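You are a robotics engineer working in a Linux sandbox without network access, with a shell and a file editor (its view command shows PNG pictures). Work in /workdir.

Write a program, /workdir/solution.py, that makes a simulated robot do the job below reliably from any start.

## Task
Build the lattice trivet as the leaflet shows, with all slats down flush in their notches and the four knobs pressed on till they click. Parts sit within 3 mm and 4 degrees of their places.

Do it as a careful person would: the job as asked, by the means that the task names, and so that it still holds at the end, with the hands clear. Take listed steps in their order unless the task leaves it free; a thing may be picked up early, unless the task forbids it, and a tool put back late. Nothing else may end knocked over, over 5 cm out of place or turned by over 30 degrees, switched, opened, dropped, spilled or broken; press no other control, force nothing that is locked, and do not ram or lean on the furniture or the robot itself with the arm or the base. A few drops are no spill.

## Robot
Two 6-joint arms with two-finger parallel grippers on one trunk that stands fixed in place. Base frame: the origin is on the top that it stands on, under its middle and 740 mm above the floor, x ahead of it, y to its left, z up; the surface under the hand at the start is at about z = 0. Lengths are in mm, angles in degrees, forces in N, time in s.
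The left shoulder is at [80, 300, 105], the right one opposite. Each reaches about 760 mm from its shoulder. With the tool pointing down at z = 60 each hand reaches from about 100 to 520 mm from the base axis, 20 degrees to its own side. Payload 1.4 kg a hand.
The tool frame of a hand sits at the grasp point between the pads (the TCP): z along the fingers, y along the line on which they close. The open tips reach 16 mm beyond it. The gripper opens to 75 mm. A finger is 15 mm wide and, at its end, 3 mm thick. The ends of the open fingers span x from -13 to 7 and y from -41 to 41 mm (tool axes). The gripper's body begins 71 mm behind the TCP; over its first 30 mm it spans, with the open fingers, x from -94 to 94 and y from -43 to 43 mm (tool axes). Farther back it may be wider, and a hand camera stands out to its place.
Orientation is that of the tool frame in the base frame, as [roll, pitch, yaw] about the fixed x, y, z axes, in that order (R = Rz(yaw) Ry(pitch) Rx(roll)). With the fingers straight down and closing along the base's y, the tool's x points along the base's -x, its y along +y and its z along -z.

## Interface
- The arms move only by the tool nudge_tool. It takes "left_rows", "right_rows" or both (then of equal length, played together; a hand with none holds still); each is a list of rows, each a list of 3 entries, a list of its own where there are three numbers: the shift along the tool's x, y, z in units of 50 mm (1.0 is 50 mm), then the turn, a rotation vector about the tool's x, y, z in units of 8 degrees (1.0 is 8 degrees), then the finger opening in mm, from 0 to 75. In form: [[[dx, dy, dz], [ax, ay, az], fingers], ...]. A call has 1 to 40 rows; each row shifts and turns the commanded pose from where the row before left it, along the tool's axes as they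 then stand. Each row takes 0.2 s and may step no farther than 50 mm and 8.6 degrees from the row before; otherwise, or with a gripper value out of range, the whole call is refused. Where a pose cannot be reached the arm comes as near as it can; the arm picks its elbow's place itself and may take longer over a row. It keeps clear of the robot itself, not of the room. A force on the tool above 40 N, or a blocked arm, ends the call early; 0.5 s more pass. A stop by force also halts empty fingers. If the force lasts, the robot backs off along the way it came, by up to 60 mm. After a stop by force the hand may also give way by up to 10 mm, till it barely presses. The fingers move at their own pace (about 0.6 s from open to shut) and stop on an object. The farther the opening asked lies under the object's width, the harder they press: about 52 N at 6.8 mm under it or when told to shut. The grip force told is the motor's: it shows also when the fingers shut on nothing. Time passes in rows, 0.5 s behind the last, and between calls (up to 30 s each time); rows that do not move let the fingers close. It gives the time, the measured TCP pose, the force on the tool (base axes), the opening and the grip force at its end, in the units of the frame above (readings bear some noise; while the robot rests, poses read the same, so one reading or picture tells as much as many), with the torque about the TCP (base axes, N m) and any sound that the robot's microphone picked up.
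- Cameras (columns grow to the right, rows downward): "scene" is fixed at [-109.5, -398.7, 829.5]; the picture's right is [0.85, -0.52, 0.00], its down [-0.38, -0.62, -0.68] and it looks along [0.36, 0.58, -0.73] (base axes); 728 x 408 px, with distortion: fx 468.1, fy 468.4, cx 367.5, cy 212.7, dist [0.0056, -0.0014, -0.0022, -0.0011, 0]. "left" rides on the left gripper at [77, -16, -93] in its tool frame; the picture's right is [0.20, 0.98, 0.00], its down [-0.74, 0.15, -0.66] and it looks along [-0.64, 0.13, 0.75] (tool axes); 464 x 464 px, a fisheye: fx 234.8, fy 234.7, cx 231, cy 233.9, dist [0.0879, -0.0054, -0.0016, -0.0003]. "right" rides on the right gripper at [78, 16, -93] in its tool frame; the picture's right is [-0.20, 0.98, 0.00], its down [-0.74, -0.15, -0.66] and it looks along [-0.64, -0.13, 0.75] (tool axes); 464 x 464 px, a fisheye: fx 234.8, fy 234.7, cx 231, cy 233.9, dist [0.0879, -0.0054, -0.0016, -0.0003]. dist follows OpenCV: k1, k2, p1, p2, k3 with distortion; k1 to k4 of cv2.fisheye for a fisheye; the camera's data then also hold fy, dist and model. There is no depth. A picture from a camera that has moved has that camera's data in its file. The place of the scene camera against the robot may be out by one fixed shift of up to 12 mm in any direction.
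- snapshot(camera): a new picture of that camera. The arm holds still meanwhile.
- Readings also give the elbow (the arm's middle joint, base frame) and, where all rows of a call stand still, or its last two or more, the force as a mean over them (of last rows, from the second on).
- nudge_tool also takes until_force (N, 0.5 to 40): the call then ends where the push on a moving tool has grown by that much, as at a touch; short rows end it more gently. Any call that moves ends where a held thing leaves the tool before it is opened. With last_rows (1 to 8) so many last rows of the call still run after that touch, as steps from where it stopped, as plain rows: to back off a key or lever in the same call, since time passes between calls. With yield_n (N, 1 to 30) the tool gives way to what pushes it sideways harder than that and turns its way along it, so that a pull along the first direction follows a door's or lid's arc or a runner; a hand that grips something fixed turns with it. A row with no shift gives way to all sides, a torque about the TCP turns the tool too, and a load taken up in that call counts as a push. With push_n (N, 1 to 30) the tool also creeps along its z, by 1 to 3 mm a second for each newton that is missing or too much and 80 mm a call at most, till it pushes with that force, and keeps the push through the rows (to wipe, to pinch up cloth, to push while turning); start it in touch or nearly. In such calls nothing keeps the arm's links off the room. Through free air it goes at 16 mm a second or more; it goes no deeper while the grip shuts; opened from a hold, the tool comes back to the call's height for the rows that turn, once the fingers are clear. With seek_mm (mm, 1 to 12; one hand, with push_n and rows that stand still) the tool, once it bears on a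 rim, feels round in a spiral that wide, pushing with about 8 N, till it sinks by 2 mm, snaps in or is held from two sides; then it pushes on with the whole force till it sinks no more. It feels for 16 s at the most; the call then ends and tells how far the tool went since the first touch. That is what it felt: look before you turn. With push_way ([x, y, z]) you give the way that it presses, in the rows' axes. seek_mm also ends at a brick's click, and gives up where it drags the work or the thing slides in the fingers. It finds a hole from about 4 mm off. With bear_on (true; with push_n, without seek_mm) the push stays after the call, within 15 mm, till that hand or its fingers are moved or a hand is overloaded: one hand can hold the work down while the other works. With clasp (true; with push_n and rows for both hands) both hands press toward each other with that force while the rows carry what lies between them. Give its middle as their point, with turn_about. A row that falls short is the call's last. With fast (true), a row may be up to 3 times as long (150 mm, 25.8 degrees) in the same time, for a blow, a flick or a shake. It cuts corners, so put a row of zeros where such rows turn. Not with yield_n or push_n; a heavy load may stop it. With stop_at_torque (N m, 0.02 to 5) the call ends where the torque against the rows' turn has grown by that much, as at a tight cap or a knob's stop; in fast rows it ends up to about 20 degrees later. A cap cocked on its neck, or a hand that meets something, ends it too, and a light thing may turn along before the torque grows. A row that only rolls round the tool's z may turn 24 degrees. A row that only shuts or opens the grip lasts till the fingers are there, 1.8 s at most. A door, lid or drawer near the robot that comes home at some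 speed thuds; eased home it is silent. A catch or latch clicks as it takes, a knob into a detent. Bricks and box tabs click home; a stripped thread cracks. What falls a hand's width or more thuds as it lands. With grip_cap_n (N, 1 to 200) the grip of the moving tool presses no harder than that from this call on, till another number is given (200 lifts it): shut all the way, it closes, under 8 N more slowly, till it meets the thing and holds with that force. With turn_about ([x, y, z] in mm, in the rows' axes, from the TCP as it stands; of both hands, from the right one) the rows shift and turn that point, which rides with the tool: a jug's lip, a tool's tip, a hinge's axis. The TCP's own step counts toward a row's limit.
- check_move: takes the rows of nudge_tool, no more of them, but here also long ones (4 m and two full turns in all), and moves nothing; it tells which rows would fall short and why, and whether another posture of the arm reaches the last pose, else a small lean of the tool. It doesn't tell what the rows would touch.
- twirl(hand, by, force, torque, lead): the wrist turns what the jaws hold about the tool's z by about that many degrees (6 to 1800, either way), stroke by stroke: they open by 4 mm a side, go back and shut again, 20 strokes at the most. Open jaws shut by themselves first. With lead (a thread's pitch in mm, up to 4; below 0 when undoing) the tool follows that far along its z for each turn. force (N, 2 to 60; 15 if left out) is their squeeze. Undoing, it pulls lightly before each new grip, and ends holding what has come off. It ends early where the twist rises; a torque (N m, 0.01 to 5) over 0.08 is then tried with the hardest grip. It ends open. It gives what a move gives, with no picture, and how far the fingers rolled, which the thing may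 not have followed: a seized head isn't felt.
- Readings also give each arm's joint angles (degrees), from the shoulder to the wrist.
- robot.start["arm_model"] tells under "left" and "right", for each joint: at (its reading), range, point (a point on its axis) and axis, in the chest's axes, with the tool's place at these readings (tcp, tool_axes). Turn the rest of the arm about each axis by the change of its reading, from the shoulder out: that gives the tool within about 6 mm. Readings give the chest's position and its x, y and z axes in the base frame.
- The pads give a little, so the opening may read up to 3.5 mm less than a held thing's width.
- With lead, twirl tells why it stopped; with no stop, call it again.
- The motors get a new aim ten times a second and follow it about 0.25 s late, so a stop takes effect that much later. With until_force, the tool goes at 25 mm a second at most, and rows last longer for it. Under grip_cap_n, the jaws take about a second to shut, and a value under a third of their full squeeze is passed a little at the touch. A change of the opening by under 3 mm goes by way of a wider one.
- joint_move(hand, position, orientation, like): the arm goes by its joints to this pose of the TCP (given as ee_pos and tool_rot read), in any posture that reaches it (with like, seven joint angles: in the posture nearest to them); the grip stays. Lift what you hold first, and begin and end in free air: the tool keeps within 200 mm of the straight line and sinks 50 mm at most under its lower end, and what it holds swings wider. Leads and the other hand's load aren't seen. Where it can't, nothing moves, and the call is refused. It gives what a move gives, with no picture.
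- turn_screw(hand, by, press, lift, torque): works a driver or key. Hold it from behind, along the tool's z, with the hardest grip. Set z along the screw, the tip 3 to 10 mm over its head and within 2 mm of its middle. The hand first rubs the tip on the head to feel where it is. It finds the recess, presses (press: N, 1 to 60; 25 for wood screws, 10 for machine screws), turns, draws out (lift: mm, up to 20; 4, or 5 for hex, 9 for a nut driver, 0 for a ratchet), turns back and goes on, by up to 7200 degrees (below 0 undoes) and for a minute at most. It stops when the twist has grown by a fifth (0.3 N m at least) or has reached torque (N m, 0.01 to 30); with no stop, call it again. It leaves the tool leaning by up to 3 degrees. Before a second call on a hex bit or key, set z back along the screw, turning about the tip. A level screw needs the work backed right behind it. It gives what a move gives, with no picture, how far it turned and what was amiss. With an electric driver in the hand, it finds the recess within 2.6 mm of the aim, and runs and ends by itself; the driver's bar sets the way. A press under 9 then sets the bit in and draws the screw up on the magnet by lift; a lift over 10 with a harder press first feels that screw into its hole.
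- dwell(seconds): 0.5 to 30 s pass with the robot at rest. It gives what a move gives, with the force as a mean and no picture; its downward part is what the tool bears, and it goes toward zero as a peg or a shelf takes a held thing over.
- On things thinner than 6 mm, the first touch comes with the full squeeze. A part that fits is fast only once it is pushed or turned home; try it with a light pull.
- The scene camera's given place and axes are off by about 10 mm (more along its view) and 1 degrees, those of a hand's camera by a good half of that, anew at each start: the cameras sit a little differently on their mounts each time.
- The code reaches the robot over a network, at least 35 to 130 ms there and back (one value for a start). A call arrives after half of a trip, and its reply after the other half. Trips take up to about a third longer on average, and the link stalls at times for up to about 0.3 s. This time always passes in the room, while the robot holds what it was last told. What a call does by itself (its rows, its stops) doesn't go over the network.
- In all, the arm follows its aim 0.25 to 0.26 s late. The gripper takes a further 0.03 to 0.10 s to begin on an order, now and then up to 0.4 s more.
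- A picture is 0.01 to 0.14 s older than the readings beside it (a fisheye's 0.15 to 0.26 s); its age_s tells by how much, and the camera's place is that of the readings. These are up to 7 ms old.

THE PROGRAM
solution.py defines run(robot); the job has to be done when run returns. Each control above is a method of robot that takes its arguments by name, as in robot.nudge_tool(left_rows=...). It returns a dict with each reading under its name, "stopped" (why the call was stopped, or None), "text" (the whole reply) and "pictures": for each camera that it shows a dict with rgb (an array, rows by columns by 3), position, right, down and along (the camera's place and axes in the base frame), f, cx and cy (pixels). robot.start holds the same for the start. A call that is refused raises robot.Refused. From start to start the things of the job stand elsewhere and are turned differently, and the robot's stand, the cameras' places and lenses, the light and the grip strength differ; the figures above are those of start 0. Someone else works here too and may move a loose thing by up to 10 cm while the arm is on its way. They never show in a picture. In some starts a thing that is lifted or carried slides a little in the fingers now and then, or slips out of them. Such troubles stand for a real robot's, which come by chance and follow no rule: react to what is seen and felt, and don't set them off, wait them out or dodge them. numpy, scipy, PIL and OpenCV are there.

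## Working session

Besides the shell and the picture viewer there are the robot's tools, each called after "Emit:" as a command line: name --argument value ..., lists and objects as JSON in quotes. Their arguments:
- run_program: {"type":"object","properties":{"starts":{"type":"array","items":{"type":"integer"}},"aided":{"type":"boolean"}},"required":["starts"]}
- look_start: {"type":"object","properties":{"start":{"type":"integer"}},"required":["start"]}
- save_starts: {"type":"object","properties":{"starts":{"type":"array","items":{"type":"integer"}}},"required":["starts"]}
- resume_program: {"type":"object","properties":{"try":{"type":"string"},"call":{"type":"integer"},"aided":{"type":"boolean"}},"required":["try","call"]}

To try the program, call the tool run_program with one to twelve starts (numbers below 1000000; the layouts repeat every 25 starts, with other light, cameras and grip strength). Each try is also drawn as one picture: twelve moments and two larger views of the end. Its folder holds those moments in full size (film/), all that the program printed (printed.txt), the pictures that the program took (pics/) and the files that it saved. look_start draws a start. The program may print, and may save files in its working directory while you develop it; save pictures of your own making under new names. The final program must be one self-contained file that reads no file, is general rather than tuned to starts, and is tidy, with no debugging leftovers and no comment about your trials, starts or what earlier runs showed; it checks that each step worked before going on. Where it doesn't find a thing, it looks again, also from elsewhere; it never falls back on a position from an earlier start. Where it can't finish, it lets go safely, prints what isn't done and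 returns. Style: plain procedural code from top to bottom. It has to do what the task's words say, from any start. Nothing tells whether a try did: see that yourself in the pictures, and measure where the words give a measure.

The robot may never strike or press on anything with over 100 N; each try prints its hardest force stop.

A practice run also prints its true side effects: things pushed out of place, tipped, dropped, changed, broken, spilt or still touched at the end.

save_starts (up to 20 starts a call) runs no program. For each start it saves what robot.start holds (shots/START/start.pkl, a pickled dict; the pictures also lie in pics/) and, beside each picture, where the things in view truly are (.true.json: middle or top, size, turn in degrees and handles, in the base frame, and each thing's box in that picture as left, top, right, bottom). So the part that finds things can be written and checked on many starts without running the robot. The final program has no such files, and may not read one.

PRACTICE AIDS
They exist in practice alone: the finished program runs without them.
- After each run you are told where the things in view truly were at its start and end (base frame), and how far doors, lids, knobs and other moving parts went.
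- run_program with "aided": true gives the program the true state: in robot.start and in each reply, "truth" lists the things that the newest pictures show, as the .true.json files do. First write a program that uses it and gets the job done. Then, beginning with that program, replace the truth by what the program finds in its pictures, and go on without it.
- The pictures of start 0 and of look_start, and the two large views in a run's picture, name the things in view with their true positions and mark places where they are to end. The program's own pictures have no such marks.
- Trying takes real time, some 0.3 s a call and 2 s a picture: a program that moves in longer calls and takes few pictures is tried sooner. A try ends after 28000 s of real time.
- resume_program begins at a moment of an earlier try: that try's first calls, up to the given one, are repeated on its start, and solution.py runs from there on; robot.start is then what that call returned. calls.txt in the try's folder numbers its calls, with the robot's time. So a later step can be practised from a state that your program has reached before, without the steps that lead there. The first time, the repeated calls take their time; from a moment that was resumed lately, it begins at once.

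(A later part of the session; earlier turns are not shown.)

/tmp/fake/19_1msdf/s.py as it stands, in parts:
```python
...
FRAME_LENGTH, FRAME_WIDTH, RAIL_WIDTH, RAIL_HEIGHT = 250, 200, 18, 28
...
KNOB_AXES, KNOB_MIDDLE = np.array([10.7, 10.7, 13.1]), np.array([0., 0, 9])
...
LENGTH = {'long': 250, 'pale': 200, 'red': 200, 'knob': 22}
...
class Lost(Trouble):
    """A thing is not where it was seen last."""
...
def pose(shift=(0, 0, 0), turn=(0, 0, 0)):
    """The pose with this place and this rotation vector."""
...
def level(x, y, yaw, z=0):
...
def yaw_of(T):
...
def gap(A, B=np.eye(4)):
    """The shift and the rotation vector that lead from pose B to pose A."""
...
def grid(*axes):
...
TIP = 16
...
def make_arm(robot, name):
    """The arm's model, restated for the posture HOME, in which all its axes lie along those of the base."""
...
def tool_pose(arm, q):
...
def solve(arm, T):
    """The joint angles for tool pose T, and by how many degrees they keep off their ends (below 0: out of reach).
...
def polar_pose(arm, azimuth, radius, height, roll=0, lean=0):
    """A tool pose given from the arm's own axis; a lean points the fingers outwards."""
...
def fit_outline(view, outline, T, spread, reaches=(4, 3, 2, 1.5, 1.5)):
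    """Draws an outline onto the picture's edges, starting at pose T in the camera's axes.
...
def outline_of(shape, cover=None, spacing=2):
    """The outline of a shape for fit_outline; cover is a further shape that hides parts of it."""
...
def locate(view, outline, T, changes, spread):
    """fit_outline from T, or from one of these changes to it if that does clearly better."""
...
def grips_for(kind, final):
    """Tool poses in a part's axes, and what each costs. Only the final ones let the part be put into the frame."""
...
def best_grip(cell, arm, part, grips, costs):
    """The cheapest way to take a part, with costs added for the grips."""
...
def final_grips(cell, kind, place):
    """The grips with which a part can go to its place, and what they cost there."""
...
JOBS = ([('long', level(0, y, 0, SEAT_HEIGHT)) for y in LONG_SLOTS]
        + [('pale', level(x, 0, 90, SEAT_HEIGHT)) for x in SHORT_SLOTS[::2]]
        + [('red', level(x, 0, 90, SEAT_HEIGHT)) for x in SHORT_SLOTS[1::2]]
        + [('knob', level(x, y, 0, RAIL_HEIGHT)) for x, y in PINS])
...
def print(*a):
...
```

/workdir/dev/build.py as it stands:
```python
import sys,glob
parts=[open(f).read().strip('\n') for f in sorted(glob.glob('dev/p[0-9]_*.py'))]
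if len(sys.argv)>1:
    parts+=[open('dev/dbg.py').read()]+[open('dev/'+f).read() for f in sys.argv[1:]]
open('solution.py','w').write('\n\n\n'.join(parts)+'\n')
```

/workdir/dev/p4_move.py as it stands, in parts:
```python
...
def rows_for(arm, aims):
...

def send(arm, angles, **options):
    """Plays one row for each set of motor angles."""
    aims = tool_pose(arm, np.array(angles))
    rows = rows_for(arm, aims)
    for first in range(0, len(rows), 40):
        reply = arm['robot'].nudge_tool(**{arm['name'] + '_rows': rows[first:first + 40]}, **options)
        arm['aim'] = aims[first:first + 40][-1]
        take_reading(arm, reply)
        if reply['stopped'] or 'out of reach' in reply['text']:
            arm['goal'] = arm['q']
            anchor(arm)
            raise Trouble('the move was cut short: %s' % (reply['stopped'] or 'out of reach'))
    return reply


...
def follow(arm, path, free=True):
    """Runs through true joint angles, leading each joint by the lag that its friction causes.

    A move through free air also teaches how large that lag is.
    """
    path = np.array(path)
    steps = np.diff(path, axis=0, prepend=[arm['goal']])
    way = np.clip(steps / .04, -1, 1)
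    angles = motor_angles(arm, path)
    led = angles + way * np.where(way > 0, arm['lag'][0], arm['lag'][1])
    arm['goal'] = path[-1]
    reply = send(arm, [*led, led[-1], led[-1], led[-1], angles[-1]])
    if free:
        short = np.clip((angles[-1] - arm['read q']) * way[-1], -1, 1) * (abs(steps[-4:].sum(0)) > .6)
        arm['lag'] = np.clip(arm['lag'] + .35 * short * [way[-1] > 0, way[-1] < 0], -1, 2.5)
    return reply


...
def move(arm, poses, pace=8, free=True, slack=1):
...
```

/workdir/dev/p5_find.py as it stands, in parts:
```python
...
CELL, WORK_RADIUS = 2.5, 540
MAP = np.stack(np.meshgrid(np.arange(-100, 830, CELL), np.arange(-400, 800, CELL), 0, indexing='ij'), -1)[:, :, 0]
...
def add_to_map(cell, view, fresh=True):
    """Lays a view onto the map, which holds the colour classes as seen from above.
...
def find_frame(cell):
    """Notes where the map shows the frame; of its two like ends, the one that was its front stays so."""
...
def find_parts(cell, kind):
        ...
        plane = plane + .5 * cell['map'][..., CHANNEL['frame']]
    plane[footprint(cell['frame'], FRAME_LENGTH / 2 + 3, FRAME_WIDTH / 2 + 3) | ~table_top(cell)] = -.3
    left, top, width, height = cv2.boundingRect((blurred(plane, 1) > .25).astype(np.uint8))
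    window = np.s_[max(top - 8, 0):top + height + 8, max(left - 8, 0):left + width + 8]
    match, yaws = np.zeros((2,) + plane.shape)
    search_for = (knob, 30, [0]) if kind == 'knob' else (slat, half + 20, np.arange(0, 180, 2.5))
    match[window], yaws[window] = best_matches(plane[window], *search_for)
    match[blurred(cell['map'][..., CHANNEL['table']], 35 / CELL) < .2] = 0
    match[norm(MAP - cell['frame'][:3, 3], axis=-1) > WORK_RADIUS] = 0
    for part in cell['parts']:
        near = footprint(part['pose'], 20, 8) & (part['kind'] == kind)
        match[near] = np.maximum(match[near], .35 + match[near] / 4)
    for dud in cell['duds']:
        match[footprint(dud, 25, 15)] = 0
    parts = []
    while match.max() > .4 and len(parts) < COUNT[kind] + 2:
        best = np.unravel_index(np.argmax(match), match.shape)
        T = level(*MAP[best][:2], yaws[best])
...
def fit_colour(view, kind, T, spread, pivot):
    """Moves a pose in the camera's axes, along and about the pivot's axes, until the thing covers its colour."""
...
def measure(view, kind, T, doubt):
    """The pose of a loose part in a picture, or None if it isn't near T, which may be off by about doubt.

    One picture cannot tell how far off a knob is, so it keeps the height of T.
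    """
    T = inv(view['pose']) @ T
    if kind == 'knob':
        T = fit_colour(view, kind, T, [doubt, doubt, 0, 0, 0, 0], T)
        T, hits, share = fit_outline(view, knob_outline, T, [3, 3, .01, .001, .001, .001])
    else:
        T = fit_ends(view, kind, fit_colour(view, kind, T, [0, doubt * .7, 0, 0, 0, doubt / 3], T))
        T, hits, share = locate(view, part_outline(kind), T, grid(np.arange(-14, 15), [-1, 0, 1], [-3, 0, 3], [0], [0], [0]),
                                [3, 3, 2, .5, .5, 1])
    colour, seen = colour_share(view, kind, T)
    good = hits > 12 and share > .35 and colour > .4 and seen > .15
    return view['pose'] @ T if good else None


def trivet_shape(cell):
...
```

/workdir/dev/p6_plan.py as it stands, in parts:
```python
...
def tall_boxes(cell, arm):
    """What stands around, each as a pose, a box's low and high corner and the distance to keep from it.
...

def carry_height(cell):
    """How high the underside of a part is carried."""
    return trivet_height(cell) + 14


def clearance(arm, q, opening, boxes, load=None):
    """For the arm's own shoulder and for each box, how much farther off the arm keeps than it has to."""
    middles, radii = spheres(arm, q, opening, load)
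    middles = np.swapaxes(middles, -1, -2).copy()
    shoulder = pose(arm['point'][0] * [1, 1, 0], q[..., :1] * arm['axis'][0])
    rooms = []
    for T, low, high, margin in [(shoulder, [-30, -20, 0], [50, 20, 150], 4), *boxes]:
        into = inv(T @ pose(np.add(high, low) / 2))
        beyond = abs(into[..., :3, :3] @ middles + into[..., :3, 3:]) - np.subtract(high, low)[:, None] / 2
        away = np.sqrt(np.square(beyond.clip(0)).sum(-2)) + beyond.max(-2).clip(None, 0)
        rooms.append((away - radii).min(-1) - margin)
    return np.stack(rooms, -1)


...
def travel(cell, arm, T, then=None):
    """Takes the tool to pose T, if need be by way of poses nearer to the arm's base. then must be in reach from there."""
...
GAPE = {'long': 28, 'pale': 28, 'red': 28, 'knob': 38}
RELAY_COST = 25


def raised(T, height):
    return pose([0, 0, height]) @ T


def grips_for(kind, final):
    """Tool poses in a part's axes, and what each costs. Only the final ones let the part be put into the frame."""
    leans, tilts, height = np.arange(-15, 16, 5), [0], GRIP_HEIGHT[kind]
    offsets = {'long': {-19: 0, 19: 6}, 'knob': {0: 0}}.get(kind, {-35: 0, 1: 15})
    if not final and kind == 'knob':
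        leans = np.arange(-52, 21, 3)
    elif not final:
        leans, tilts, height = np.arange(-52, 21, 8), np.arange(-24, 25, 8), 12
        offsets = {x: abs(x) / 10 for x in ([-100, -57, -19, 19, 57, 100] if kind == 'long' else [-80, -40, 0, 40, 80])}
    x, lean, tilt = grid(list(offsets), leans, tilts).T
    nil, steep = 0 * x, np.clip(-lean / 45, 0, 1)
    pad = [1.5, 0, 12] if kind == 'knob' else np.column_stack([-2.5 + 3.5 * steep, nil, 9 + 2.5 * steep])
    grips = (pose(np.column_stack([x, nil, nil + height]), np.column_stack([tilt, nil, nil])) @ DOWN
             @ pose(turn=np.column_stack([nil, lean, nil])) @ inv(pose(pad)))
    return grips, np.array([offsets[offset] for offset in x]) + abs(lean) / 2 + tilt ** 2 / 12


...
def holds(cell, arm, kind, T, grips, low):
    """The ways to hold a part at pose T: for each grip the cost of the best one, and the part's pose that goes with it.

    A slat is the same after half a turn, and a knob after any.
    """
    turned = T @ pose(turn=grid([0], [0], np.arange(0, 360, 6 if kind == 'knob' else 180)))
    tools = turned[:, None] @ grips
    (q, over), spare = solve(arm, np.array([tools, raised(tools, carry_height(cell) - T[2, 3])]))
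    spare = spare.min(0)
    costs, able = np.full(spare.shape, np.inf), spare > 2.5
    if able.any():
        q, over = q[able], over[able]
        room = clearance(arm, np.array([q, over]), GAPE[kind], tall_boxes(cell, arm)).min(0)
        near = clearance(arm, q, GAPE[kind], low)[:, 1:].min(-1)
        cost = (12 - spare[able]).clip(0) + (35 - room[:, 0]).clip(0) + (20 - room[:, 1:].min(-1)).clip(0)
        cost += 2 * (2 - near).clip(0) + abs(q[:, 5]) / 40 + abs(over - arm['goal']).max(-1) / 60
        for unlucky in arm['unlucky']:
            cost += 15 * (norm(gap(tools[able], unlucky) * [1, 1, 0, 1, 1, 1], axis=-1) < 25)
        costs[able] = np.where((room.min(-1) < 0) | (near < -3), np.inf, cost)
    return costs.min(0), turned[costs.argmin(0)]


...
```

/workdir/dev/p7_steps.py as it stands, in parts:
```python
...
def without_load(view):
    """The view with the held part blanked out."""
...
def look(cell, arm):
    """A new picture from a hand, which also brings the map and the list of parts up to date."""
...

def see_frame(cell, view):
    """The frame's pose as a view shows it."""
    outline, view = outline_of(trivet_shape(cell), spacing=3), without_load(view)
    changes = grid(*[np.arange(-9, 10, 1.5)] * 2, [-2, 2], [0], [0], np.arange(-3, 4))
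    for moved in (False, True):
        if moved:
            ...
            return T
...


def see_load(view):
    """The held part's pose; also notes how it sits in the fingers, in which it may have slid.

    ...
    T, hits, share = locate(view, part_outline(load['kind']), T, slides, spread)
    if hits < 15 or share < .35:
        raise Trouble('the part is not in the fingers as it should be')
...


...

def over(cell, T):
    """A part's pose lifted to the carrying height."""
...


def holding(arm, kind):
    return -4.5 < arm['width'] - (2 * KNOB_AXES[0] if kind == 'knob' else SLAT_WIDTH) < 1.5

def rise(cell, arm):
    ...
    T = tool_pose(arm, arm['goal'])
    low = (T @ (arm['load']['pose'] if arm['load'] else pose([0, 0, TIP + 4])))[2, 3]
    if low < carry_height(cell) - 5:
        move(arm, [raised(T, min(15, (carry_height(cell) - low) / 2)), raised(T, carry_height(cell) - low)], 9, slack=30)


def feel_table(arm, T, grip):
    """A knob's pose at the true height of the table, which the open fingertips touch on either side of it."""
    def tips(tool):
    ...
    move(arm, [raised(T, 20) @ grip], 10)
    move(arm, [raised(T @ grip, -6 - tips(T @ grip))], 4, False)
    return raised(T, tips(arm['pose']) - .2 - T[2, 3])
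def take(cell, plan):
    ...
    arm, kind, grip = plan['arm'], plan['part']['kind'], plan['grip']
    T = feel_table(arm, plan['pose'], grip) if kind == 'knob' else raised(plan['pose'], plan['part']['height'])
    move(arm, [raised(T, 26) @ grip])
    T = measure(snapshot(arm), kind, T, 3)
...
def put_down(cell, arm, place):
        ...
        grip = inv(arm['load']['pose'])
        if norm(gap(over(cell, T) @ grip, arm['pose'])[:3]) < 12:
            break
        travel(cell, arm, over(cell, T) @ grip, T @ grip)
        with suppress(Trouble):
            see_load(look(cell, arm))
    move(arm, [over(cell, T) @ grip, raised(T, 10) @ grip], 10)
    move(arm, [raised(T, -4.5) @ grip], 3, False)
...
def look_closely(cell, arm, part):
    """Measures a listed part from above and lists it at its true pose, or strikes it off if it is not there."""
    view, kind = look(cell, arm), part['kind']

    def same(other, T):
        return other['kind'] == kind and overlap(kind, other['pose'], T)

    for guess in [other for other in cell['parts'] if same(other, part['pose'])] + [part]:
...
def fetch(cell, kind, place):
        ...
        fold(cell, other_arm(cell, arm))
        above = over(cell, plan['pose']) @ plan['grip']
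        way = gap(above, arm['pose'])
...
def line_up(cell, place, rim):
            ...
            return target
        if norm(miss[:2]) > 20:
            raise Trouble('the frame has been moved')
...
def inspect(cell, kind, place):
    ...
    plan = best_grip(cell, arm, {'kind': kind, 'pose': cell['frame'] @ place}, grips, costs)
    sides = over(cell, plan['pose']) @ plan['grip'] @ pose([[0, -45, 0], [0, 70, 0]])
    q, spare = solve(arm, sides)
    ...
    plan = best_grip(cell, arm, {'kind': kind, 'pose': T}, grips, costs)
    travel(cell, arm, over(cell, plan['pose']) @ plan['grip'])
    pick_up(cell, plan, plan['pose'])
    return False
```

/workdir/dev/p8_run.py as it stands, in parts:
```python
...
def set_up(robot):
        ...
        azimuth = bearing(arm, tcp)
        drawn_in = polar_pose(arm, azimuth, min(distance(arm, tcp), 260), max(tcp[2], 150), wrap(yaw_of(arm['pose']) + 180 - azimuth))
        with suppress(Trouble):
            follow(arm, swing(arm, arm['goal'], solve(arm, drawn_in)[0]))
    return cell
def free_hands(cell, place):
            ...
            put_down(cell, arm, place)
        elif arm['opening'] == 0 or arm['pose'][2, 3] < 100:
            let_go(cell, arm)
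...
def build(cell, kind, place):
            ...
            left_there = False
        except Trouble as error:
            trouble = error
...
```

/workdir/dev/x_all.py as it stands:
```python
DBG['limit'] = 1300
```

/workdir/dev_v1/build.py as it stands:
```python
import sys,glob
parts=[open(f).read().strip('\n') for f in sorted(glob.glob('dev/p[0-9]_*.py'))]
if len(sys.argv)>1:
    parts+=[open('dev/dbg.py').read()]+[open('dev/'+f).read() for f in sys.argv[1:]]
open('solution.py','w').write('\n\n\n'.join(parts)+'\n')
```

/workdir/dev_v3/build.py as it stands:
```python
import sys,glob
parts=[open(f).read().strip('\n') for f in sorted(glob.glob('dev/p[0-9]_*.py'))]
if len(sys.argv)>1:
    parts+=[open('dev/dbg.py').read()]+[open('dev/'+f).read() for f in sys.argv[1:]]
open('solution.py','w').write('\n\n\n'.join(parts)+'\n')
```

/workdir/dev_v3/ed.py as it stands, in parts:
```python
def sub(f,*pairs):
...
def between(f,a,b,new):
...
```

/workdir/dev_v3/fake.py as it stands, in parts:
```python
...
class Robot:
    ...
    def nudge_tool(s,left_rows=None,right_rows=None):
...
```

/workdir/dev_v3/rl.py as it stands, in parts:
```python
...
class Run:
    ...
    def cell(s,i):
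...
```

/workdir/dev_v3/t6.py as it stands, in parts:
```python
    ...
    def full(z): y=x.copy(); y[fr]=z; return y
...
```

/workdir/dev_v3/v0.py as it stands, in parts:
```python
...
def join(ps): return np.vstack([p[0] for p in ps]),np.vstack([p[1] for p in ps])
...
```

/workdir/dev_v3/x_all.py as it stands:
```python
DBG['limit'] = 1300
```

View /workdir/dev/a.png

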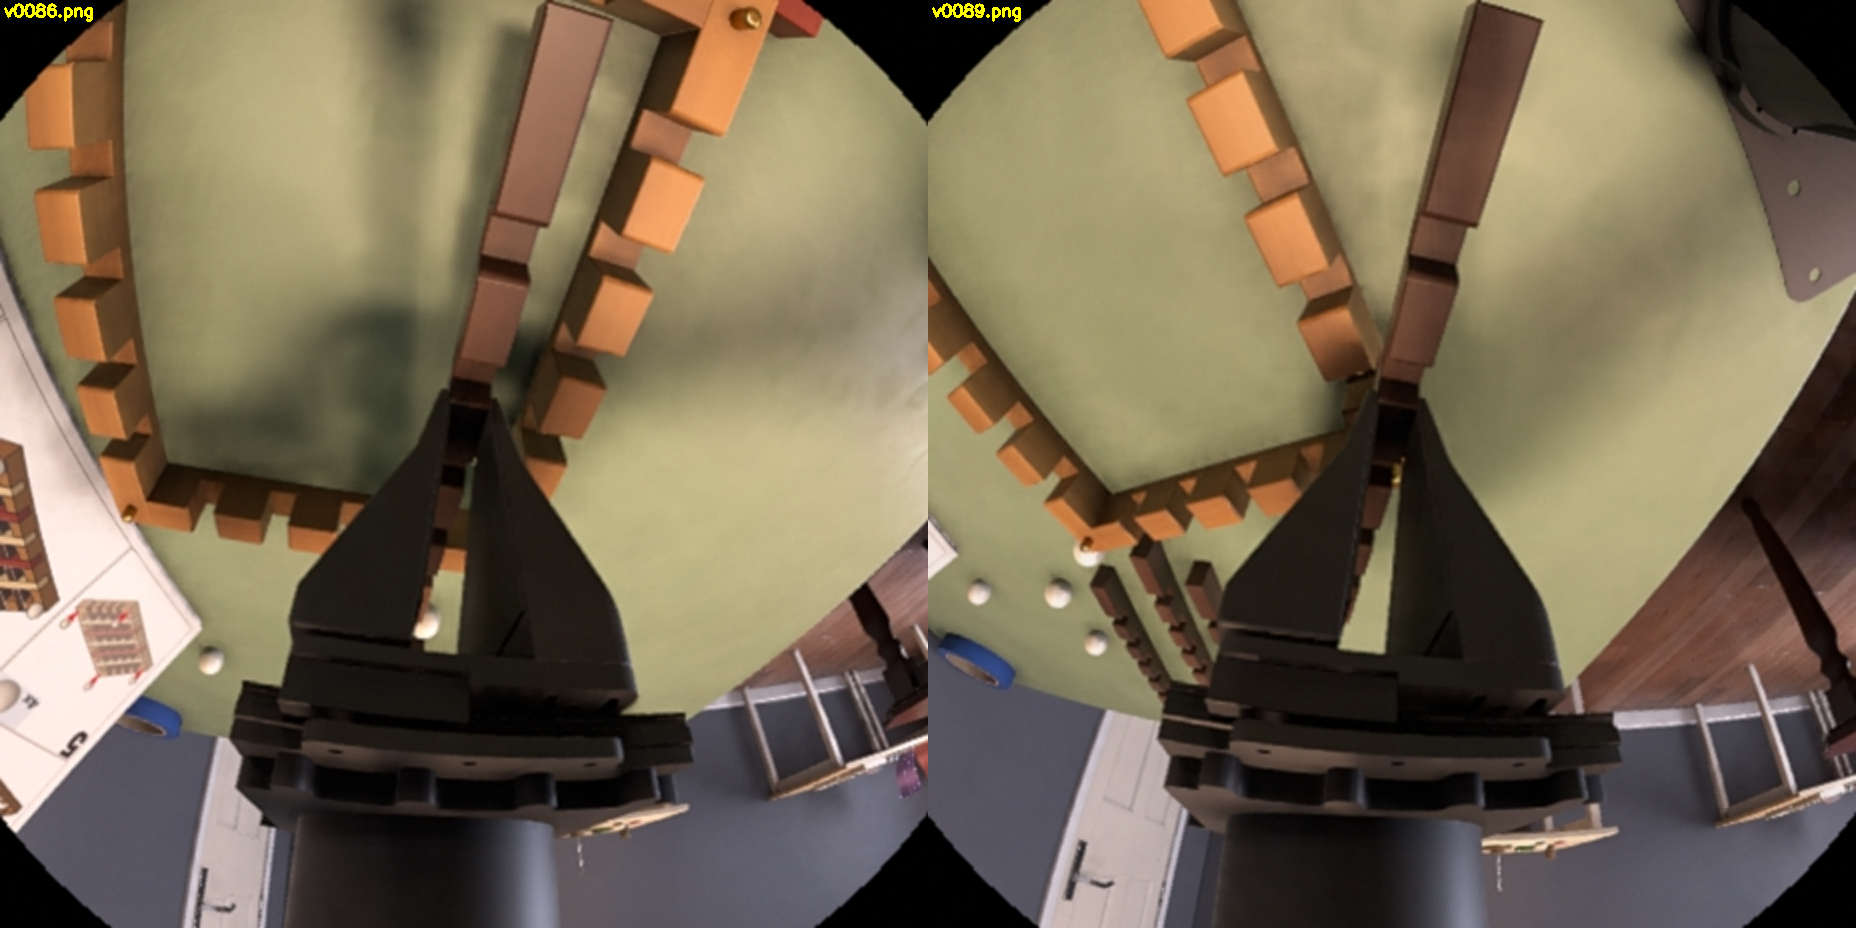

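```bash
cd /workdir; cat > dev/t45.py <<'E'
exec(open('dev/rl.py').read())
import os
for d in sorted(glob.glob('runs/01[567]_start*')):
    LOG=pickle.load(open(d+'/log.pkl','rb')); prev=None; out=[]
    for t,e in LOG:
        if t=='state':
            for n in('left','right'):
                l=e['cell'][n].get('load')
                if l: break
            if l and prev and prev[0]['kind']==l['kind']:
                m=gap(inv(prev[0]['pose'])@l['pose']); drop=-m[2]+np.radians(abs(m[4]))*LENGTH[l['kind']]/2*(l['kind']!='knob')
                if drop>5 or abs(m[0])>5: out.append('c%d %s dx%.0f dz%.0f tilt%.0f drop%.0f w%.1f>%.1f'%(e['id'],l['kind'],m[0],m[2],m[4],drop,prev[1],e['cell'][n]['width']))
            prev=(l,e['cell'][n]['width']) if l else None
    print(os.path.basename(d),' | '.join(out)[:330])
E
python3 dev/t45.py
```

```text
015_start0 c54 long dx1 dz1 tilt-4 drop9 w11.1>11.1 | c372 knob dx-6 dz-0 tilt-0 drop0 w19.1>19.1
015_start1 c72 long dx1 dz2 tilt-5 drop8 w11.4>11.4 | c100 long dx1 dz-6 tilt-1 drop8 w11.2>11.2 | c146 long dx-38 dz10 tilt-27 drop49 w10.9>11.4 | c322 knob dx-9 dz28 tilt14 drop-28 w19.9>20.1 | c351 knob dx-6 dz8 tilt-0 drop-8 w20.4>20.4
015_start10 c214 pale dx30 dz-11 tilt9 drop26 w11.5>11.0 | c279 red dx31 dz-13 tilt9 drop29 w11.6>10.7 | c329 knob dx-6 dz10 tilt-0 drop-10 w20.0>20.0 | c370 knob dx5 dz-3 tilt0 drop3 w21.7>21.7
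015_start13 c43 knob dx-9 dz9 tilt-0 drop-9 w19.7>19.7 | c81 knob dx6 dz-2 tilt-26 drop2 w20.5>19.9 | c123 knob dx9 dz-2 tilt-30 drop2 w20.7>18.2 | c127 knob dx-10 dz3 tilt-0 drop-3 w18.2>18.1 | c151 knob dx-8 dz2 tilt-0 drop-2 w20.6>20.6 | c266 long dx1 dz1 tilt-3 drop5 w11.5>11.5 | c377 pale dx-2 dz-8 tilt11 drop27 w11.2>10.7 | c379 pale 
015_start2 c60 long dx-0 dz-1 tilt3 drop8 w11.2>11.2 | c105 long dx9 dz-4 tilt0 drop5 w11.3>11.3 | c149 long dx-34 dz9 tilt-20 drop34 w10.9>11.4
015_start20 c43 knob dx-6 dz7 tilt0 drop-7 w20.7>20.7 | c335 long dx3 dz25 tilt-44 drop71 w10.8>11.1 | c359 pale dx-3 dz-3 tilt3 drop8 w10.9>10.9 | c421 red dx4 dz-6 tilt-9 drop21 w11.2>11.2
015_start21 c161 long dx76 dz-1 tilt4 drop10 w11.3>10.6
015_start23 c109 long dx-35 dz10 tilt-20 drop34 w11.0>11.2 | c118 long dx1 dz1 tilt-4 drop8 w11.2>11.2 | c158 long dx-9 dz-1 tilt1 drop2 w11.2>11.2 | c168 long dx1 dz-5 tilt2 drop9 w11.2>11.2 | c261 red dx-2 dz-2 tilt3 drop6 w10.9>10.9 | c363 knob dx-6 dz6 tilt-0 drop-6 w20.6>20.6
015_start3 c70 knob dx-6 dz10 tilt-0 drop-10 w20.6>20.6 | c231 long dx2 dz-2 tilt-2 drop6 w11.4>11.4
015_start5 c218 red dx-0 dz-0 tilt-3 drop5 w11.2>11.2 | c274 red dx31 dz-12 tilt9 drop28 w11.4>11.1 | c325 knob dx-5 dz5 tilt-0 drop-5 w20.3>20.3
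015_start7 c369 long dx1 dz1 tilt-3 drop6 w11.4>11.4 | c376 long dx0 dz2 tilt-3 drop5 w11.4>11.4 | c378 long dx1 dz0 tilt-3 drop7 w11.4>11.4 | c380 long dx1 dz-0 tilt-2 drop5 w11.4>11.4 | c403 long dx1 dz1 tilt-4 drop7 w11.0>11.0 | c405 long dx1 dz0 tilt-2 drop5 w11.0>11.0 | c418 long dx1 dz-1 tilt-2 drop6 w11.3>11.3 | c423 long dx1 dz1 ti
015_start8 c207 pale dx-5 dz2 tilt-0 drop-2 w10.9>10.9 | c364 red dx30 dz-12 tilt10 drop29 w11.1>10.8 | c452 knob dx1 dz-7 tilt-0 drop7 w20.5>20.5
016_start11 c187 long dx4 dz0 tilt-11 drop24 w10.8>10.8 | c194 long dx1 dz3 tilt-5 drop8 w10.8>10.8 | c305 red dx-0 dz-3 tilt3 drop7 w11.1>11.1
016_start12 c217 pale dx-8 dz5 tilt0 drop-5 w10.9>10.9 | c302 red dx-0 dz-3 tilt2 drop6 w11.1>11.1 | c333 red dx-41 dz-2 tilt7 drop13 w11.6>11.2
016_start14 c158 pale dx-5 dz4 tilt0 drop-4 w10.9>10.9 | c160 pale dx-1 dz-1 tilt5 drop10 w10.9>10.9 | c162 pale dx1 dz-3 tilt5 drop11 w10.9>11.0 | c164 pale dx-2 dz-3 tilt5 drop12 w11.0>11.4 | c166 pale dx-3 dz-2 tilt6 drop12 w11.4>11.1
016_start16 c78 long dx0 dz2 tilt-5 drop8 w11.2>11.2 | c161 long dx-35 dz15 tilt-28 drop46 w11.1>11.5 | c440 knob dx6 dz3 tilt-36 drop-3 w17.9>20.2
016_start17 c43 long dx0 dz-2 tilt2 drop5 w10.9>10.8 | c85 long dx-1 dz-1 tilt5 drop11 w11.2>11.2 | c197 pale dx-7 dz6 tilt4 drop1 w11.5>11.4 | c245 pale dx-0 dz-3 tilt2 drop7 w11.2>11.2 | c282 red dx0 dz-1 tilt-3 drop6 w10.9>10.9
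016_start18 c229 pale dx30 dz-12 tilt9 drop27 w11.4>11.2 | c297 red dx27 dz-10 tilt10 drop27 w11.6>11.0
016_start19 c267 pale dx119 dz-2 tilt-7 drop15 w10.9>10.8
016_start22 c177 long dx-35 dz5 tilt-12 drop21 w11.6>11.3 | c188 long dx1 dz3 tilt-5 drop9 w11.3>11.3 | c503 knob dx6 dz-4 tilt-38 drop4 w20.2>19.3
016_start24 c99 long dx3 dz-3 tilt-2 drop8 w10.8>10.8 | c124 long dx3 dz-3 tilt-2 drop7 w11.0>11.0 | c164 long dx-5 dz3 tilt2 drop1 w11.4>11.4 | c191 long dx-0 dz-1 tilt2 drop7 w11.3>11.3 | c233 long dx-80 dz2 tilt-11 drop23 w11.1>11.4 | c242 long dx3 dz-2 tilt-2 drop7 w11.4>11.4 | c269 long dx3 dz-2 tilt-2 drop7 w11.1>11.1 | c292 long dx3 
016_start4 c92 long dx-1 dz1 tilt3 drop5 w11.5>11.5 | c211 long dx-78 dz7 tilt-12 drop20 w11.2>11.5 | c318 red dx-1 dz-2 tilt2 drop5 w11.2>11.2 | c464 knob dx5 dz3 tilt-39 drop-3 w19.8>20.3
016_start6 c203 red dx-1 dz-3 tilt2 drop5 w11.4>11.4
016_start9 c214 pale dx-2 dz-5 tilt3 drop11 w11.3>11.3 | c260 pale dx-36 dz-2 tilt-2 drop6 w11.4>11.0 | c498 red dx27 dz-17 tilt14 drop42 w11.2>11.0
017_start14 c280 red dx36 dz-6 tilt1 drop7 w11.4>10.9 | c361 knob dx-6 dz0 tilt-0 drop-0 w20.3>20.3
017_start19 c98 long dx0 dz1 tilt-4 drop9 w11.2>11.3 | c107 long dx-1 dz-0 tilt4 drop10 w11.3>11.3 | c288 red dx0 dz-10 tilt6 drop21 w11.2>11.2 | c362 red dx32 dz-13 tilt9 drop28 w11.2>10.9
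017_start25 
017_start26 c183 long dx-0 dz-0 tilt2 drop6 w11.3>11.3 | c243 long dx-34 dz16 tilt-28 drop46 w11.4>11.3 | c443 red dx114 dz-4 tilt-4 drop10 w11.7>11.1 | c470 red dx-0 dz-3 tilt2 drop6 w10.8>10.8
017_start27 c50 long dx-0 dz-1 tilt3 drop8 w11.2>11.2 | c235 long dx5 dz14 tilt-31 drop54 w11.2>11.3 | c537 knob dx6 dz2 tilt-46 drop-2 w19.7>20.6
017_start35 c224 pale dx31 dz-13 tilt9 drop29 w11.3>11.1 | c228 pale dx-6 dz3 tilt1 drop-1 w11.1>11.1 | c301 red dx28 dz-14 tilt9 drop30 w11.5>10.9
017_start38 c50 long dx1 dz2 tilt-6 drop10 w11.1>11.1 | c177 long dx-32 dz15 tilt-28 drop46 w11.0>11.6 | c495 knob dx5 dz1 tilt-49 drop-1 w20.5>20.0
017_start4 c214 long dx1 dz2 tilt-4 drop7 w11.4>11.4 | c221 long dx1 dz2 tilt-6 drop10 w11.4>11.1 | c274 long dx-78 dz6 tilt-12 drop21 w11.3>11.2 | c555 knob dx7 dz2 tilt-49 drop-2 w19.7>20.1
017_start40 c48 long dx-1 dz0 tilt4 drop8 w11.1>11.1 | c114 long dx-3 dz-8 tilt3 drop15 w10.8>10.8 | c272 pale dx30 dz-13 tilt10 drop30 w11.1>11.3 | c351 red dx29 dz-13 tilt9 drop29 w11.2>10.7
017_start45 c48 long dx1 dz1 tilt-5 drop9 w11.1>11.1 | c142 long dx1 dz19 tilt-44 drop77 w11.3>11.4 | c268 red dx3 dz-3 tilt-11 drop22 w11.2>11.2
017_start46 c143 long dx73 dz-5 tilt12 drop32 w11.3>11.6 | c173 pale dx-6 dz5 tilt2 drop-1 w11.4>11.4 | c203 pale dx-1 dz-3 tilt3 drop8 w10.9>10.9 | c309 red dx30 dz-14 tilt9 drop30 w11.2>11.1
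017_start47 c161 long dx-36 dz2 tilt-11 drop23 w11.2>11.2
```

```bash
cd /workdir; rm -rf dev_v4; mkdir dev_v4; cp dev/p[0-9]_*.py dev/dbg.py dev_v4/; cat dev/ed.py; cat > /tmp/e1.py <<'E'
import sys; sys.path.insert(0,'/workdir/dev')
from ed import *
sub('p4_move.py',
('''def send(arm, angles, **options):
    """Plays one row for each set of motor angles."""
    aims = tool_pose(arm, np.array(angles))
    rows = rows_for(arm, aims)
    for first in range(0, len(rows), 40):
        reply = arm['robot'].nudge_tool(**{arm['name'] + '_rows': rows[first:first + 40]}, **options)
''','''def send(arm, angles):
    """Plays a row for each set of motor angles, or several where one would be too long."""
    angles = np.array([solve(arm, arm['aim'])[0], *angles])
    steps = gap(tool_pose(arm, angles[1:]), tool_pose(arm, angles[:-1]))
    pieces = np.maximum(norm(steps[:, :3], axis=1) // 47, norm(steps[:, 3:], axis=1) // 8.2).astype(int) + 1
    aims = tool_pose(arm, np.vstack([np.linspace(a, b, count + 1)[1:] for (a, b), count in zip(pairwise(angles), pieces)]))
    rows = rows_for(arm, aims)
    for first in range(0, len(rows), 40):
        reply = arm['robot'].nudge_tool(**{arm['name'] + '_rows': rows[first:first + 40]})
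'''),
('''        short = np.clip((angles[-1] - arm['read q']) * way[-1], -1, 1) * (abs(steps[-4:].sum(0)) > .6)
        arm['lag'] = np.clip(arm['lag'] + .35 * short * [way[-1] > 0, way[-1] < 0], -1, 2.5)
''','''        short = (angles[-1] - arm['read q']) * way[-1] * (abs(steps[-4:].sum(0)) > .6)
        lesson = np.interp(short, [-2, -.7, .7, 2], [-1.2, -.25, .25, 1.2])
        arm['lag'] = np.clip(arm['lag'] + lesson * [way[-1] > 0, way[-1] < 0], -2.5, 3.5)
'''))
sub('p5_find.py',
('''    match[norm(MAP - cell['frame'][:3, 3], axis=-1) > WORK_RADIUS] = 0
''','''    match[(norm(MAP - cell['frame'][:3, 3], axis=-1) > WORK_RADIUS) | (MAP[..., 0] < 10)] = 0
'''),
('''    One picture cannot tell how far off a knob is, so it keeps the height of T.
    """
    T = inv(view['pose']) @ T
    if kind == 'knob':
        T = fit_colour(view, kind, T, [doubt, doubt, 0, 0, 0, 0], T)
        T, hits, share = fit_outline(view, knob_outline, T, [3, 3, .01, .001, .001, .001])
''','''    Seen from above, a knob merges with its shadow, so that its size tells nothing: then it keeps the height of T.
    """
    T = inv(view['pose']) @ T
    if kind == 'knob':
        eye = inv(T)[:3, 3] - KNOB_MIDDLE
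        spread = [10, 10, 4] if eye[2] < .68 * norm(eye) else [3, 3, .01]
        T = fit_colour(view, kind, T, [doubt, doubt, 0, 0, 0, 0], T)
        T, hits, share = fit_outline(view, knob_outline, T, spread + [.001] * 3)
'''))
between('p6_plan.py','def carry_height(cell):','def clearance(','')
sub('p6_plan.py',
('''RELAY_COST = 25


def raised(T, height):
    return pose([0, 0, height]) @ T
''','''RELAY_COST = 25
CARRY_HEIGHT = 68


def raised(T, height):
    return pose([0, 0, height]) @ T


def drawn_in(arm, T):
    """Tool pose T or, if that lies at the end of the arm's reach, one a little nearer to its base."""
    inwards = (arm['point'][0] - T[..., :3, 3]) * [1, 1, 0]
    far = norm(inwards, axis=-1)
    return pose(inwards * (2 * (5 - solve(arm, T)[1]).clip(0, 12) * (far > 350) / far)[..., None]) @ T


def over(arm, T, grip):
    """The tool pose that carries a part over pose T, high enough to clear the frame even if it sags in the fingers."""
    return drawn_in(arm, raised(T @ grip, CARRY_HEIGHT - T[..., 2, 3].mean()))
'''),
('''        leans = np.arange(-52, 21, 3)
''','''        leans = np.arange(-51, 21, 3)
'''),
('''    pad = [1.5, 0, 12] if kind == 'knob' else np.column_stack([-2.5 + 3.5 * steep, nil, 9 + 2.5 * steep])
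''','''    upright, flat = ([1.5, 0, 12], [2.5, 0, 11]) if kind == 'knob' else ([-2.5, 0, 9], [1, 0, 11.5])
    pad = upright + steep[:, None] * np.subtract(flat, upright)
'''),
('''    tools = turned[:, None] @ grips
    (q, over), spare = solve(arm, np.array([tools, raised(tools, carry_height(cell) - T[2, 3])]))
    spare = spare.min(0)
    costs, able = np.full(spare.shape, np.inf), spare > 2.5
    if able.any():
        q, over = q[able], over[able]
        room = clearance(arm, np.array([q, over]), GAPE[kind], tall_boxes(cell, arm)).min(0)
''','''    tools = turned[:, None] @ grips
    (q, _, above), spare = solve(arm, np.array([tools, raised(tools, 26), over(arm, turned[:, None], grips)]))
    costs, able = np.full(tools.shape[:2], np.inf), spare.min(0) > 2
    if able.any():
        q, above, spare = q[able], above[able], (spare + [[[0]], [[0]], [[4]]]).min(0)
        room = clearance(arm, np.array([q, above]), GAPE[kind], tall_boxes(cell, arm)).min(0)
'''),
("abs(over - arm['goal'])","abs(above - arm['goal'])"))
between('p7_steps.py','def over(cell, T):','def holding(','')
between('p7_steps.py','def see_frame(cell, view):','def see_load(','''def frame_near(cell, view):
    """The frame's pose as a view shows it, which is also noted; None if it is not near where it was."""
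    changes = grid(*[np.arange(-9, 10, 1.5)] * 2, [-2, 2], [0], [0], np.arange(-3, 4))
    T, hits, share = locate(view, outline_of(trivet_shape(cell), spacing=3), inv(view['pose']) @ cell['frame'], changes,
                            [4, 4, 3, 1, 1, 2])
    if hits < 100 or share < .45:
        return None
    T = view['pose'] @ T
    cell['frame'] = level(*T[:2, 3], yaw_of(T))
    return T


def see_frame(cell, view):
    """The frame's pose as a view shows it, even if it has been moved."""
    view = without_load(view)
    T = frame_near(cell, view)
    if T is None:
        add_to_map(cell, view)
        find_frame(cell)
        T = frame_near(cell, view)
    if T is None:
        raise Lost('the frame is not where it was')
    return T


''')
sub('p7_steps.py',
("    if hits < 15 or share < .35:","    if hits < 8 or share < .3:"),
('''    low = (T @ (arm['load']['pose'] if arm['load'] else pose([0, 0, TIP + 4])))[2, 3]
    if low < carry_height(cell) - 5:
        move(arm, [raised(T, min(15, (carry_height(cell) - low) / 2)), raised(T, carry_height(cell) - low)], 9, slack=30)
''','''    height = CARRY_HEIGHT - (T @ (arm['load']['pose'] if arm['load'] else pose([0, 0, TIP + 4])))[2, 3]
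    if height > 5:
        move(arm, [raised(T, min(22, height / 2)), drawn_in(arm, raised(T, height))], 10, slack=30)
'''),
("raised(T @ grip, -6 - tips(T @ grip))","raised(T @ grip, -8 - tips(T @ grip))"),
('''    T = feel_table(arm, plan['pose'], grip) if kind == 'knob' else raised(plan['pose'], plan['part']['height'])
''','''    upright = grip[2, 2] < -.9
    T = feel_table(arm, plan['pose'], grip) if kind == 'knob' and upright else raised(plan['pose'], plan['part']['height'])
'''),
('''        if norm(gap(over(cell, T) @ grip, arm['pose'])[:3]) < 12:
            break
        travel(cell, arm, over(cell, T) @ grip, T @ grip)''','''        if norm(gap(over(arm, T, grip), arm['pose'])[:3]) < 12:
            break
        travel(cell, arm, over(arm, T, grip), T @ grip)'''),
("[over(cell, T) @ grip, raised(T, 10) @ grip]","[over(arm, T, grip), raised(T, 26) @ grip, raised(T, 10) @ grip]"),
('''    view, kind = look(cell, arm), part['kind']

''','''    view, kind = look(cell, arm), part['kind']
    if norm(gap(part['pose'], cell['frame'])[:2]) < FRAME_LENGTH:
        frame_near(cell, view)

'''),
("above = over(cell, plan['pose']) @ plan['grip']","above = over(arm, plan['pose'], plan['grip'])"),
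("    travel(cell, arm, over(cell, T) @ grip, T @ grip)\n    anchor","    travel(cell, arm, over(arm, T, grip), T @ grip)\n    anchor"),
("if norm(miss[:2]) > 20:","if norm(miss[:2]) > 35:"),
("sides = over(cell, plan['pose']) @ plan['grip'] @ pose(","sides = raised(plan['pose'], 45) @ plan['grip'] @ pose("),
("    travel(cell, arm, over(cell, plan['pose']) @ plan['grip'])\n","    travel(cell, arm, over(arm, plan['pose'], plan['grip']))\n"))
sub('p8_run.py',("arm['pose'][2, 3] < 100","arm['pose'][2, 3] < 120"),
("        except Trouble as error:","        except (Trouble, arm['robot'].Refused) as error:"),
("        drawn_in = polar_pose(","        near = polar_pose("),("solve(arm, drawn_in)[0]","solve(arm, near)[0]"))
E
python3 /tmp/e1.py; grep -n "carry_height\|over(cell" dev/*.py | grep -v "^dev/t[0-9]\|^dev/x_\|base"
```

```text
def sub(f,*pairs):
    p='/workdir/dev/'+f; s=open(p).read()
    for a,b in pairs:
        assert s.count(a)>=1,(f,a); s=s.replace(a,b)
    open(p,'w').write(s)
def between(f,a,b,new):
    p='/workdir/dev/'+f; s=open(p).read(); i=s.index(a); j=s.index(b,i) if b else len(s)
    open(p,'w').write(s[:i]+new+s[j:])
dev/p7_steps.py:276:def carry_over(cell, place):
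dev/p8_run.py:53:                turned = carry_over(cell, place)
```

```bash
cd /workdir; export OMP_NUM_THREADS=1 OPENBLAS_NUM_THREADS=1; cat > dev/t46.py <<'E'
# planning costs over all layouts; arg: source dir
import sys,glob,pickle
for f in sorted(glob.glob(sys.argv[1]+'/p[0-9]_*.py')): exec(compile(open(f).read(),f,'exec'),globals())
LAY=pickle.load(open('dev/lay.pkl','rb'))
for n in range(25):
    class R: start=pickle.load(open('shots/%d/start.pkl'%n,'rb'))
    L=LAY[n]; cell={'left':make_arm(R,'left'),'right':make_arm(R,'right'),'frame':L['frame'],'leaflet':L['leaflet'],'parts':[dict(p,match=1) for p in L['parts']],'built':[]}
    fin=[final_grips(cell,k,p)[1].min() for k,p in JOBS]
    out=[]
    for p in cell['parts']:
        k=p['kind']; g,c=grips_for(k,True); a=best_grip(cell,cell['left'],p,g,c)['cost']
        if a>25:
            g,c=grips_for(k,False); out.append('%s%.0f/%.0f'%(k[0],a,min(best_grip(cell,cell[s],p,g,c)['cost'] for s in('left','right'))))
    print(n,' '.join('%.0f'%x for x in fin),'|',' '.join(out))
E
python3 dev/t46.py dev_v4 > /tmp/a46 & python3 dev/t46.py dev > /tmp/b46; wait; paste -d'\n' /tmp/a46 /tmp/b46 | sed -n '1,10p;27,28p;33,34p;41,50p'
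```

```text
0 3 3 3 3 11 6 2 12 1 1 1 3 0 | 
0 3 3 3 3 11 6 2 12 1 1 1 3 0 | 
1 3 3 4 4 2 2 2 2 2 2 2 1 3 | linf/20 kinf/inf kinf/28 k32/21 k31/21
1 3 3 4 4 2 2 2 2 2 2 2 1 3 | linf/21 kinf/53 k29/29 k30/22 k32/22 r26/5
2 4 4 4 4 2 2 2 2 2 2 2 1 4 | linf/18 kinf/25 kinf/37 kinf/17
2 4 4 4 4 2 2 2 2 2 2 2 1 4 | kinf/25 kinf/35 r26/4
3 3 3 3 3 21 2 3 17 2 2 2 27 1 | 
3 3 3 3 3 21 2 3 17 2 2 2 27 1 | 
4 3 3 4 4 2 2 2 2 2 3 2 1 8 | linf/18 kinf/19 kinf/25
4 3 3 4 4 2 2 2 2 2 3 2 1 9 | linf/18 kinf/20 kinf/24 r33/4
13 3 3 3 3 1 1 1 1 1 1 1 1 3 | linf/19 kinf/inf kinf/20 kinf/20
13 3 3 3 3 1 1 1 1 1 1 1 1 3 | linf/19 kinf/34 kinf/19 kinf/21
16 3 4 4 4 2 2 2 2 2 2 2 1 6 | linf/21 kinf/25 kinf/19
16 3 4 4 4 2 2 2 2 2 3 2 1 6 | linf/21 kinf/24 kinf/20
20 3 3 3 3 1 1 1 1 1 3 1 0 9 | linf/33 kinf/31 kinf/23 kinf/36
20 3 3 3 3 1 1 1 1 1 3 1 0 10 | linf/33 kinf/30 kinf/23 kinf/37
21 2 2 2 2 1 1 2 1 2 4 1 1 2 | l45/14 p32/3 rinf/4
21 2 2 2 2 1 1 2 1 2 4 1 1 2 | l46/14 pinf/3 rinf/4
22 3 4 4 4 2 2 2 2 2 2 2 1 3 | linf/19 kinf/29
22 3 4 4 4 2 2 2 2 2 2 2 1 4 | kinf/30
23 2 2 2 3 2 1 1 1 1 1 1 0 3 | linf/17 linf/26 kinf/21
23 2 2 2 3 2 1 1 1 1 1 1 0 3 | linf/17 linf/25 kinf/21
24 3 3 4 4 2 2 2 2 2 3 2 1 8 | linf/20 kinf/inf kinf/22 kinf/15
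24 3 3 4 4 2 2 2 2 2 3 2 1 9 | linf/20 kinf/35 kinf/21
```

```bash
cd /workdir; export OMP_NUM_THREADS=1 OPENBLAS_NUM_THREADS=1; (python3 dev/fake.py 1 2 ms > /tmp/fa.txt 2>&1 &) ; python3 dev/fake.py 24 2 df > /tmp/fb.txt 2>&1; sleep 25; cat /tmp/fa.txt /tmp/fb.txt | cut -c1-600; grep -h "TRUE measure" /tmp/fake/1_2ms/log.txt | tail -n 12
```

```text
layout 1 ms done 13/13 clock 736 pics 124 cpu 142 |  189 c122 FAKE moved long; 313 c205 FAKE slide; 401 c261 pale part: the pale slat does not go into its notches;
layout 24 df done 13/13 clock 753 pics 122 cpu 136 |  364 c237 FAKE frame moved [-22.23   4.58]; 469 c305 FAKE drop; 472 c306 red part: the move was cut short: the held thing left the tool;
 493 c324   TRUE measure [-0.01  0.02  0.03 -0.01  0.03 -0.03]
 496 c326   TRUE measure [-0.1  -0.04  0.22  0.01  0.06  0.01]
 532 c346   TRUE measure [ 0.3   0.2  -1.09 -0.    0.   -0.  ]
 540 c350   TRUE measure [ 0.05  0.36 -0.73  0.    0.    0.  ]
 576 c370   TRUE measure [ 0.19  0.23 -1.35 -0.    0.   -0.  ]
 584 c374   TRUE measure [-0.02  0.29 -0.82  0.    0.    0.  ]
 613 c392   TRUE measure [ 0.2   0.34 -0.98 -0.    0.   -0.  ]
 621 c396   TRUE measure [ 0.1   0.26 -0.54  0.    0.    0.  ]
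 661 c416   TRUE measure [ 0.34 -0.34 -0.2   0.    0.   -0.  ]
 664 c418   TRUE measure [ 0.06 -0.09 -0.04  0.    0.   -0.  ]
 693 c432   TRUE measure [-0.06 -0.45 -0.78 -0.   -0.   -0.  ]
 701 c436   TRUE measure [ 0.2   0.48 -0.78  0.    0.    0.  ]
```

```bash
cd /workdir; sed -i "s/1300/1700/" dev/x_all.py; python3 dev/build.py x_all.py
```

```text
(no output)
```

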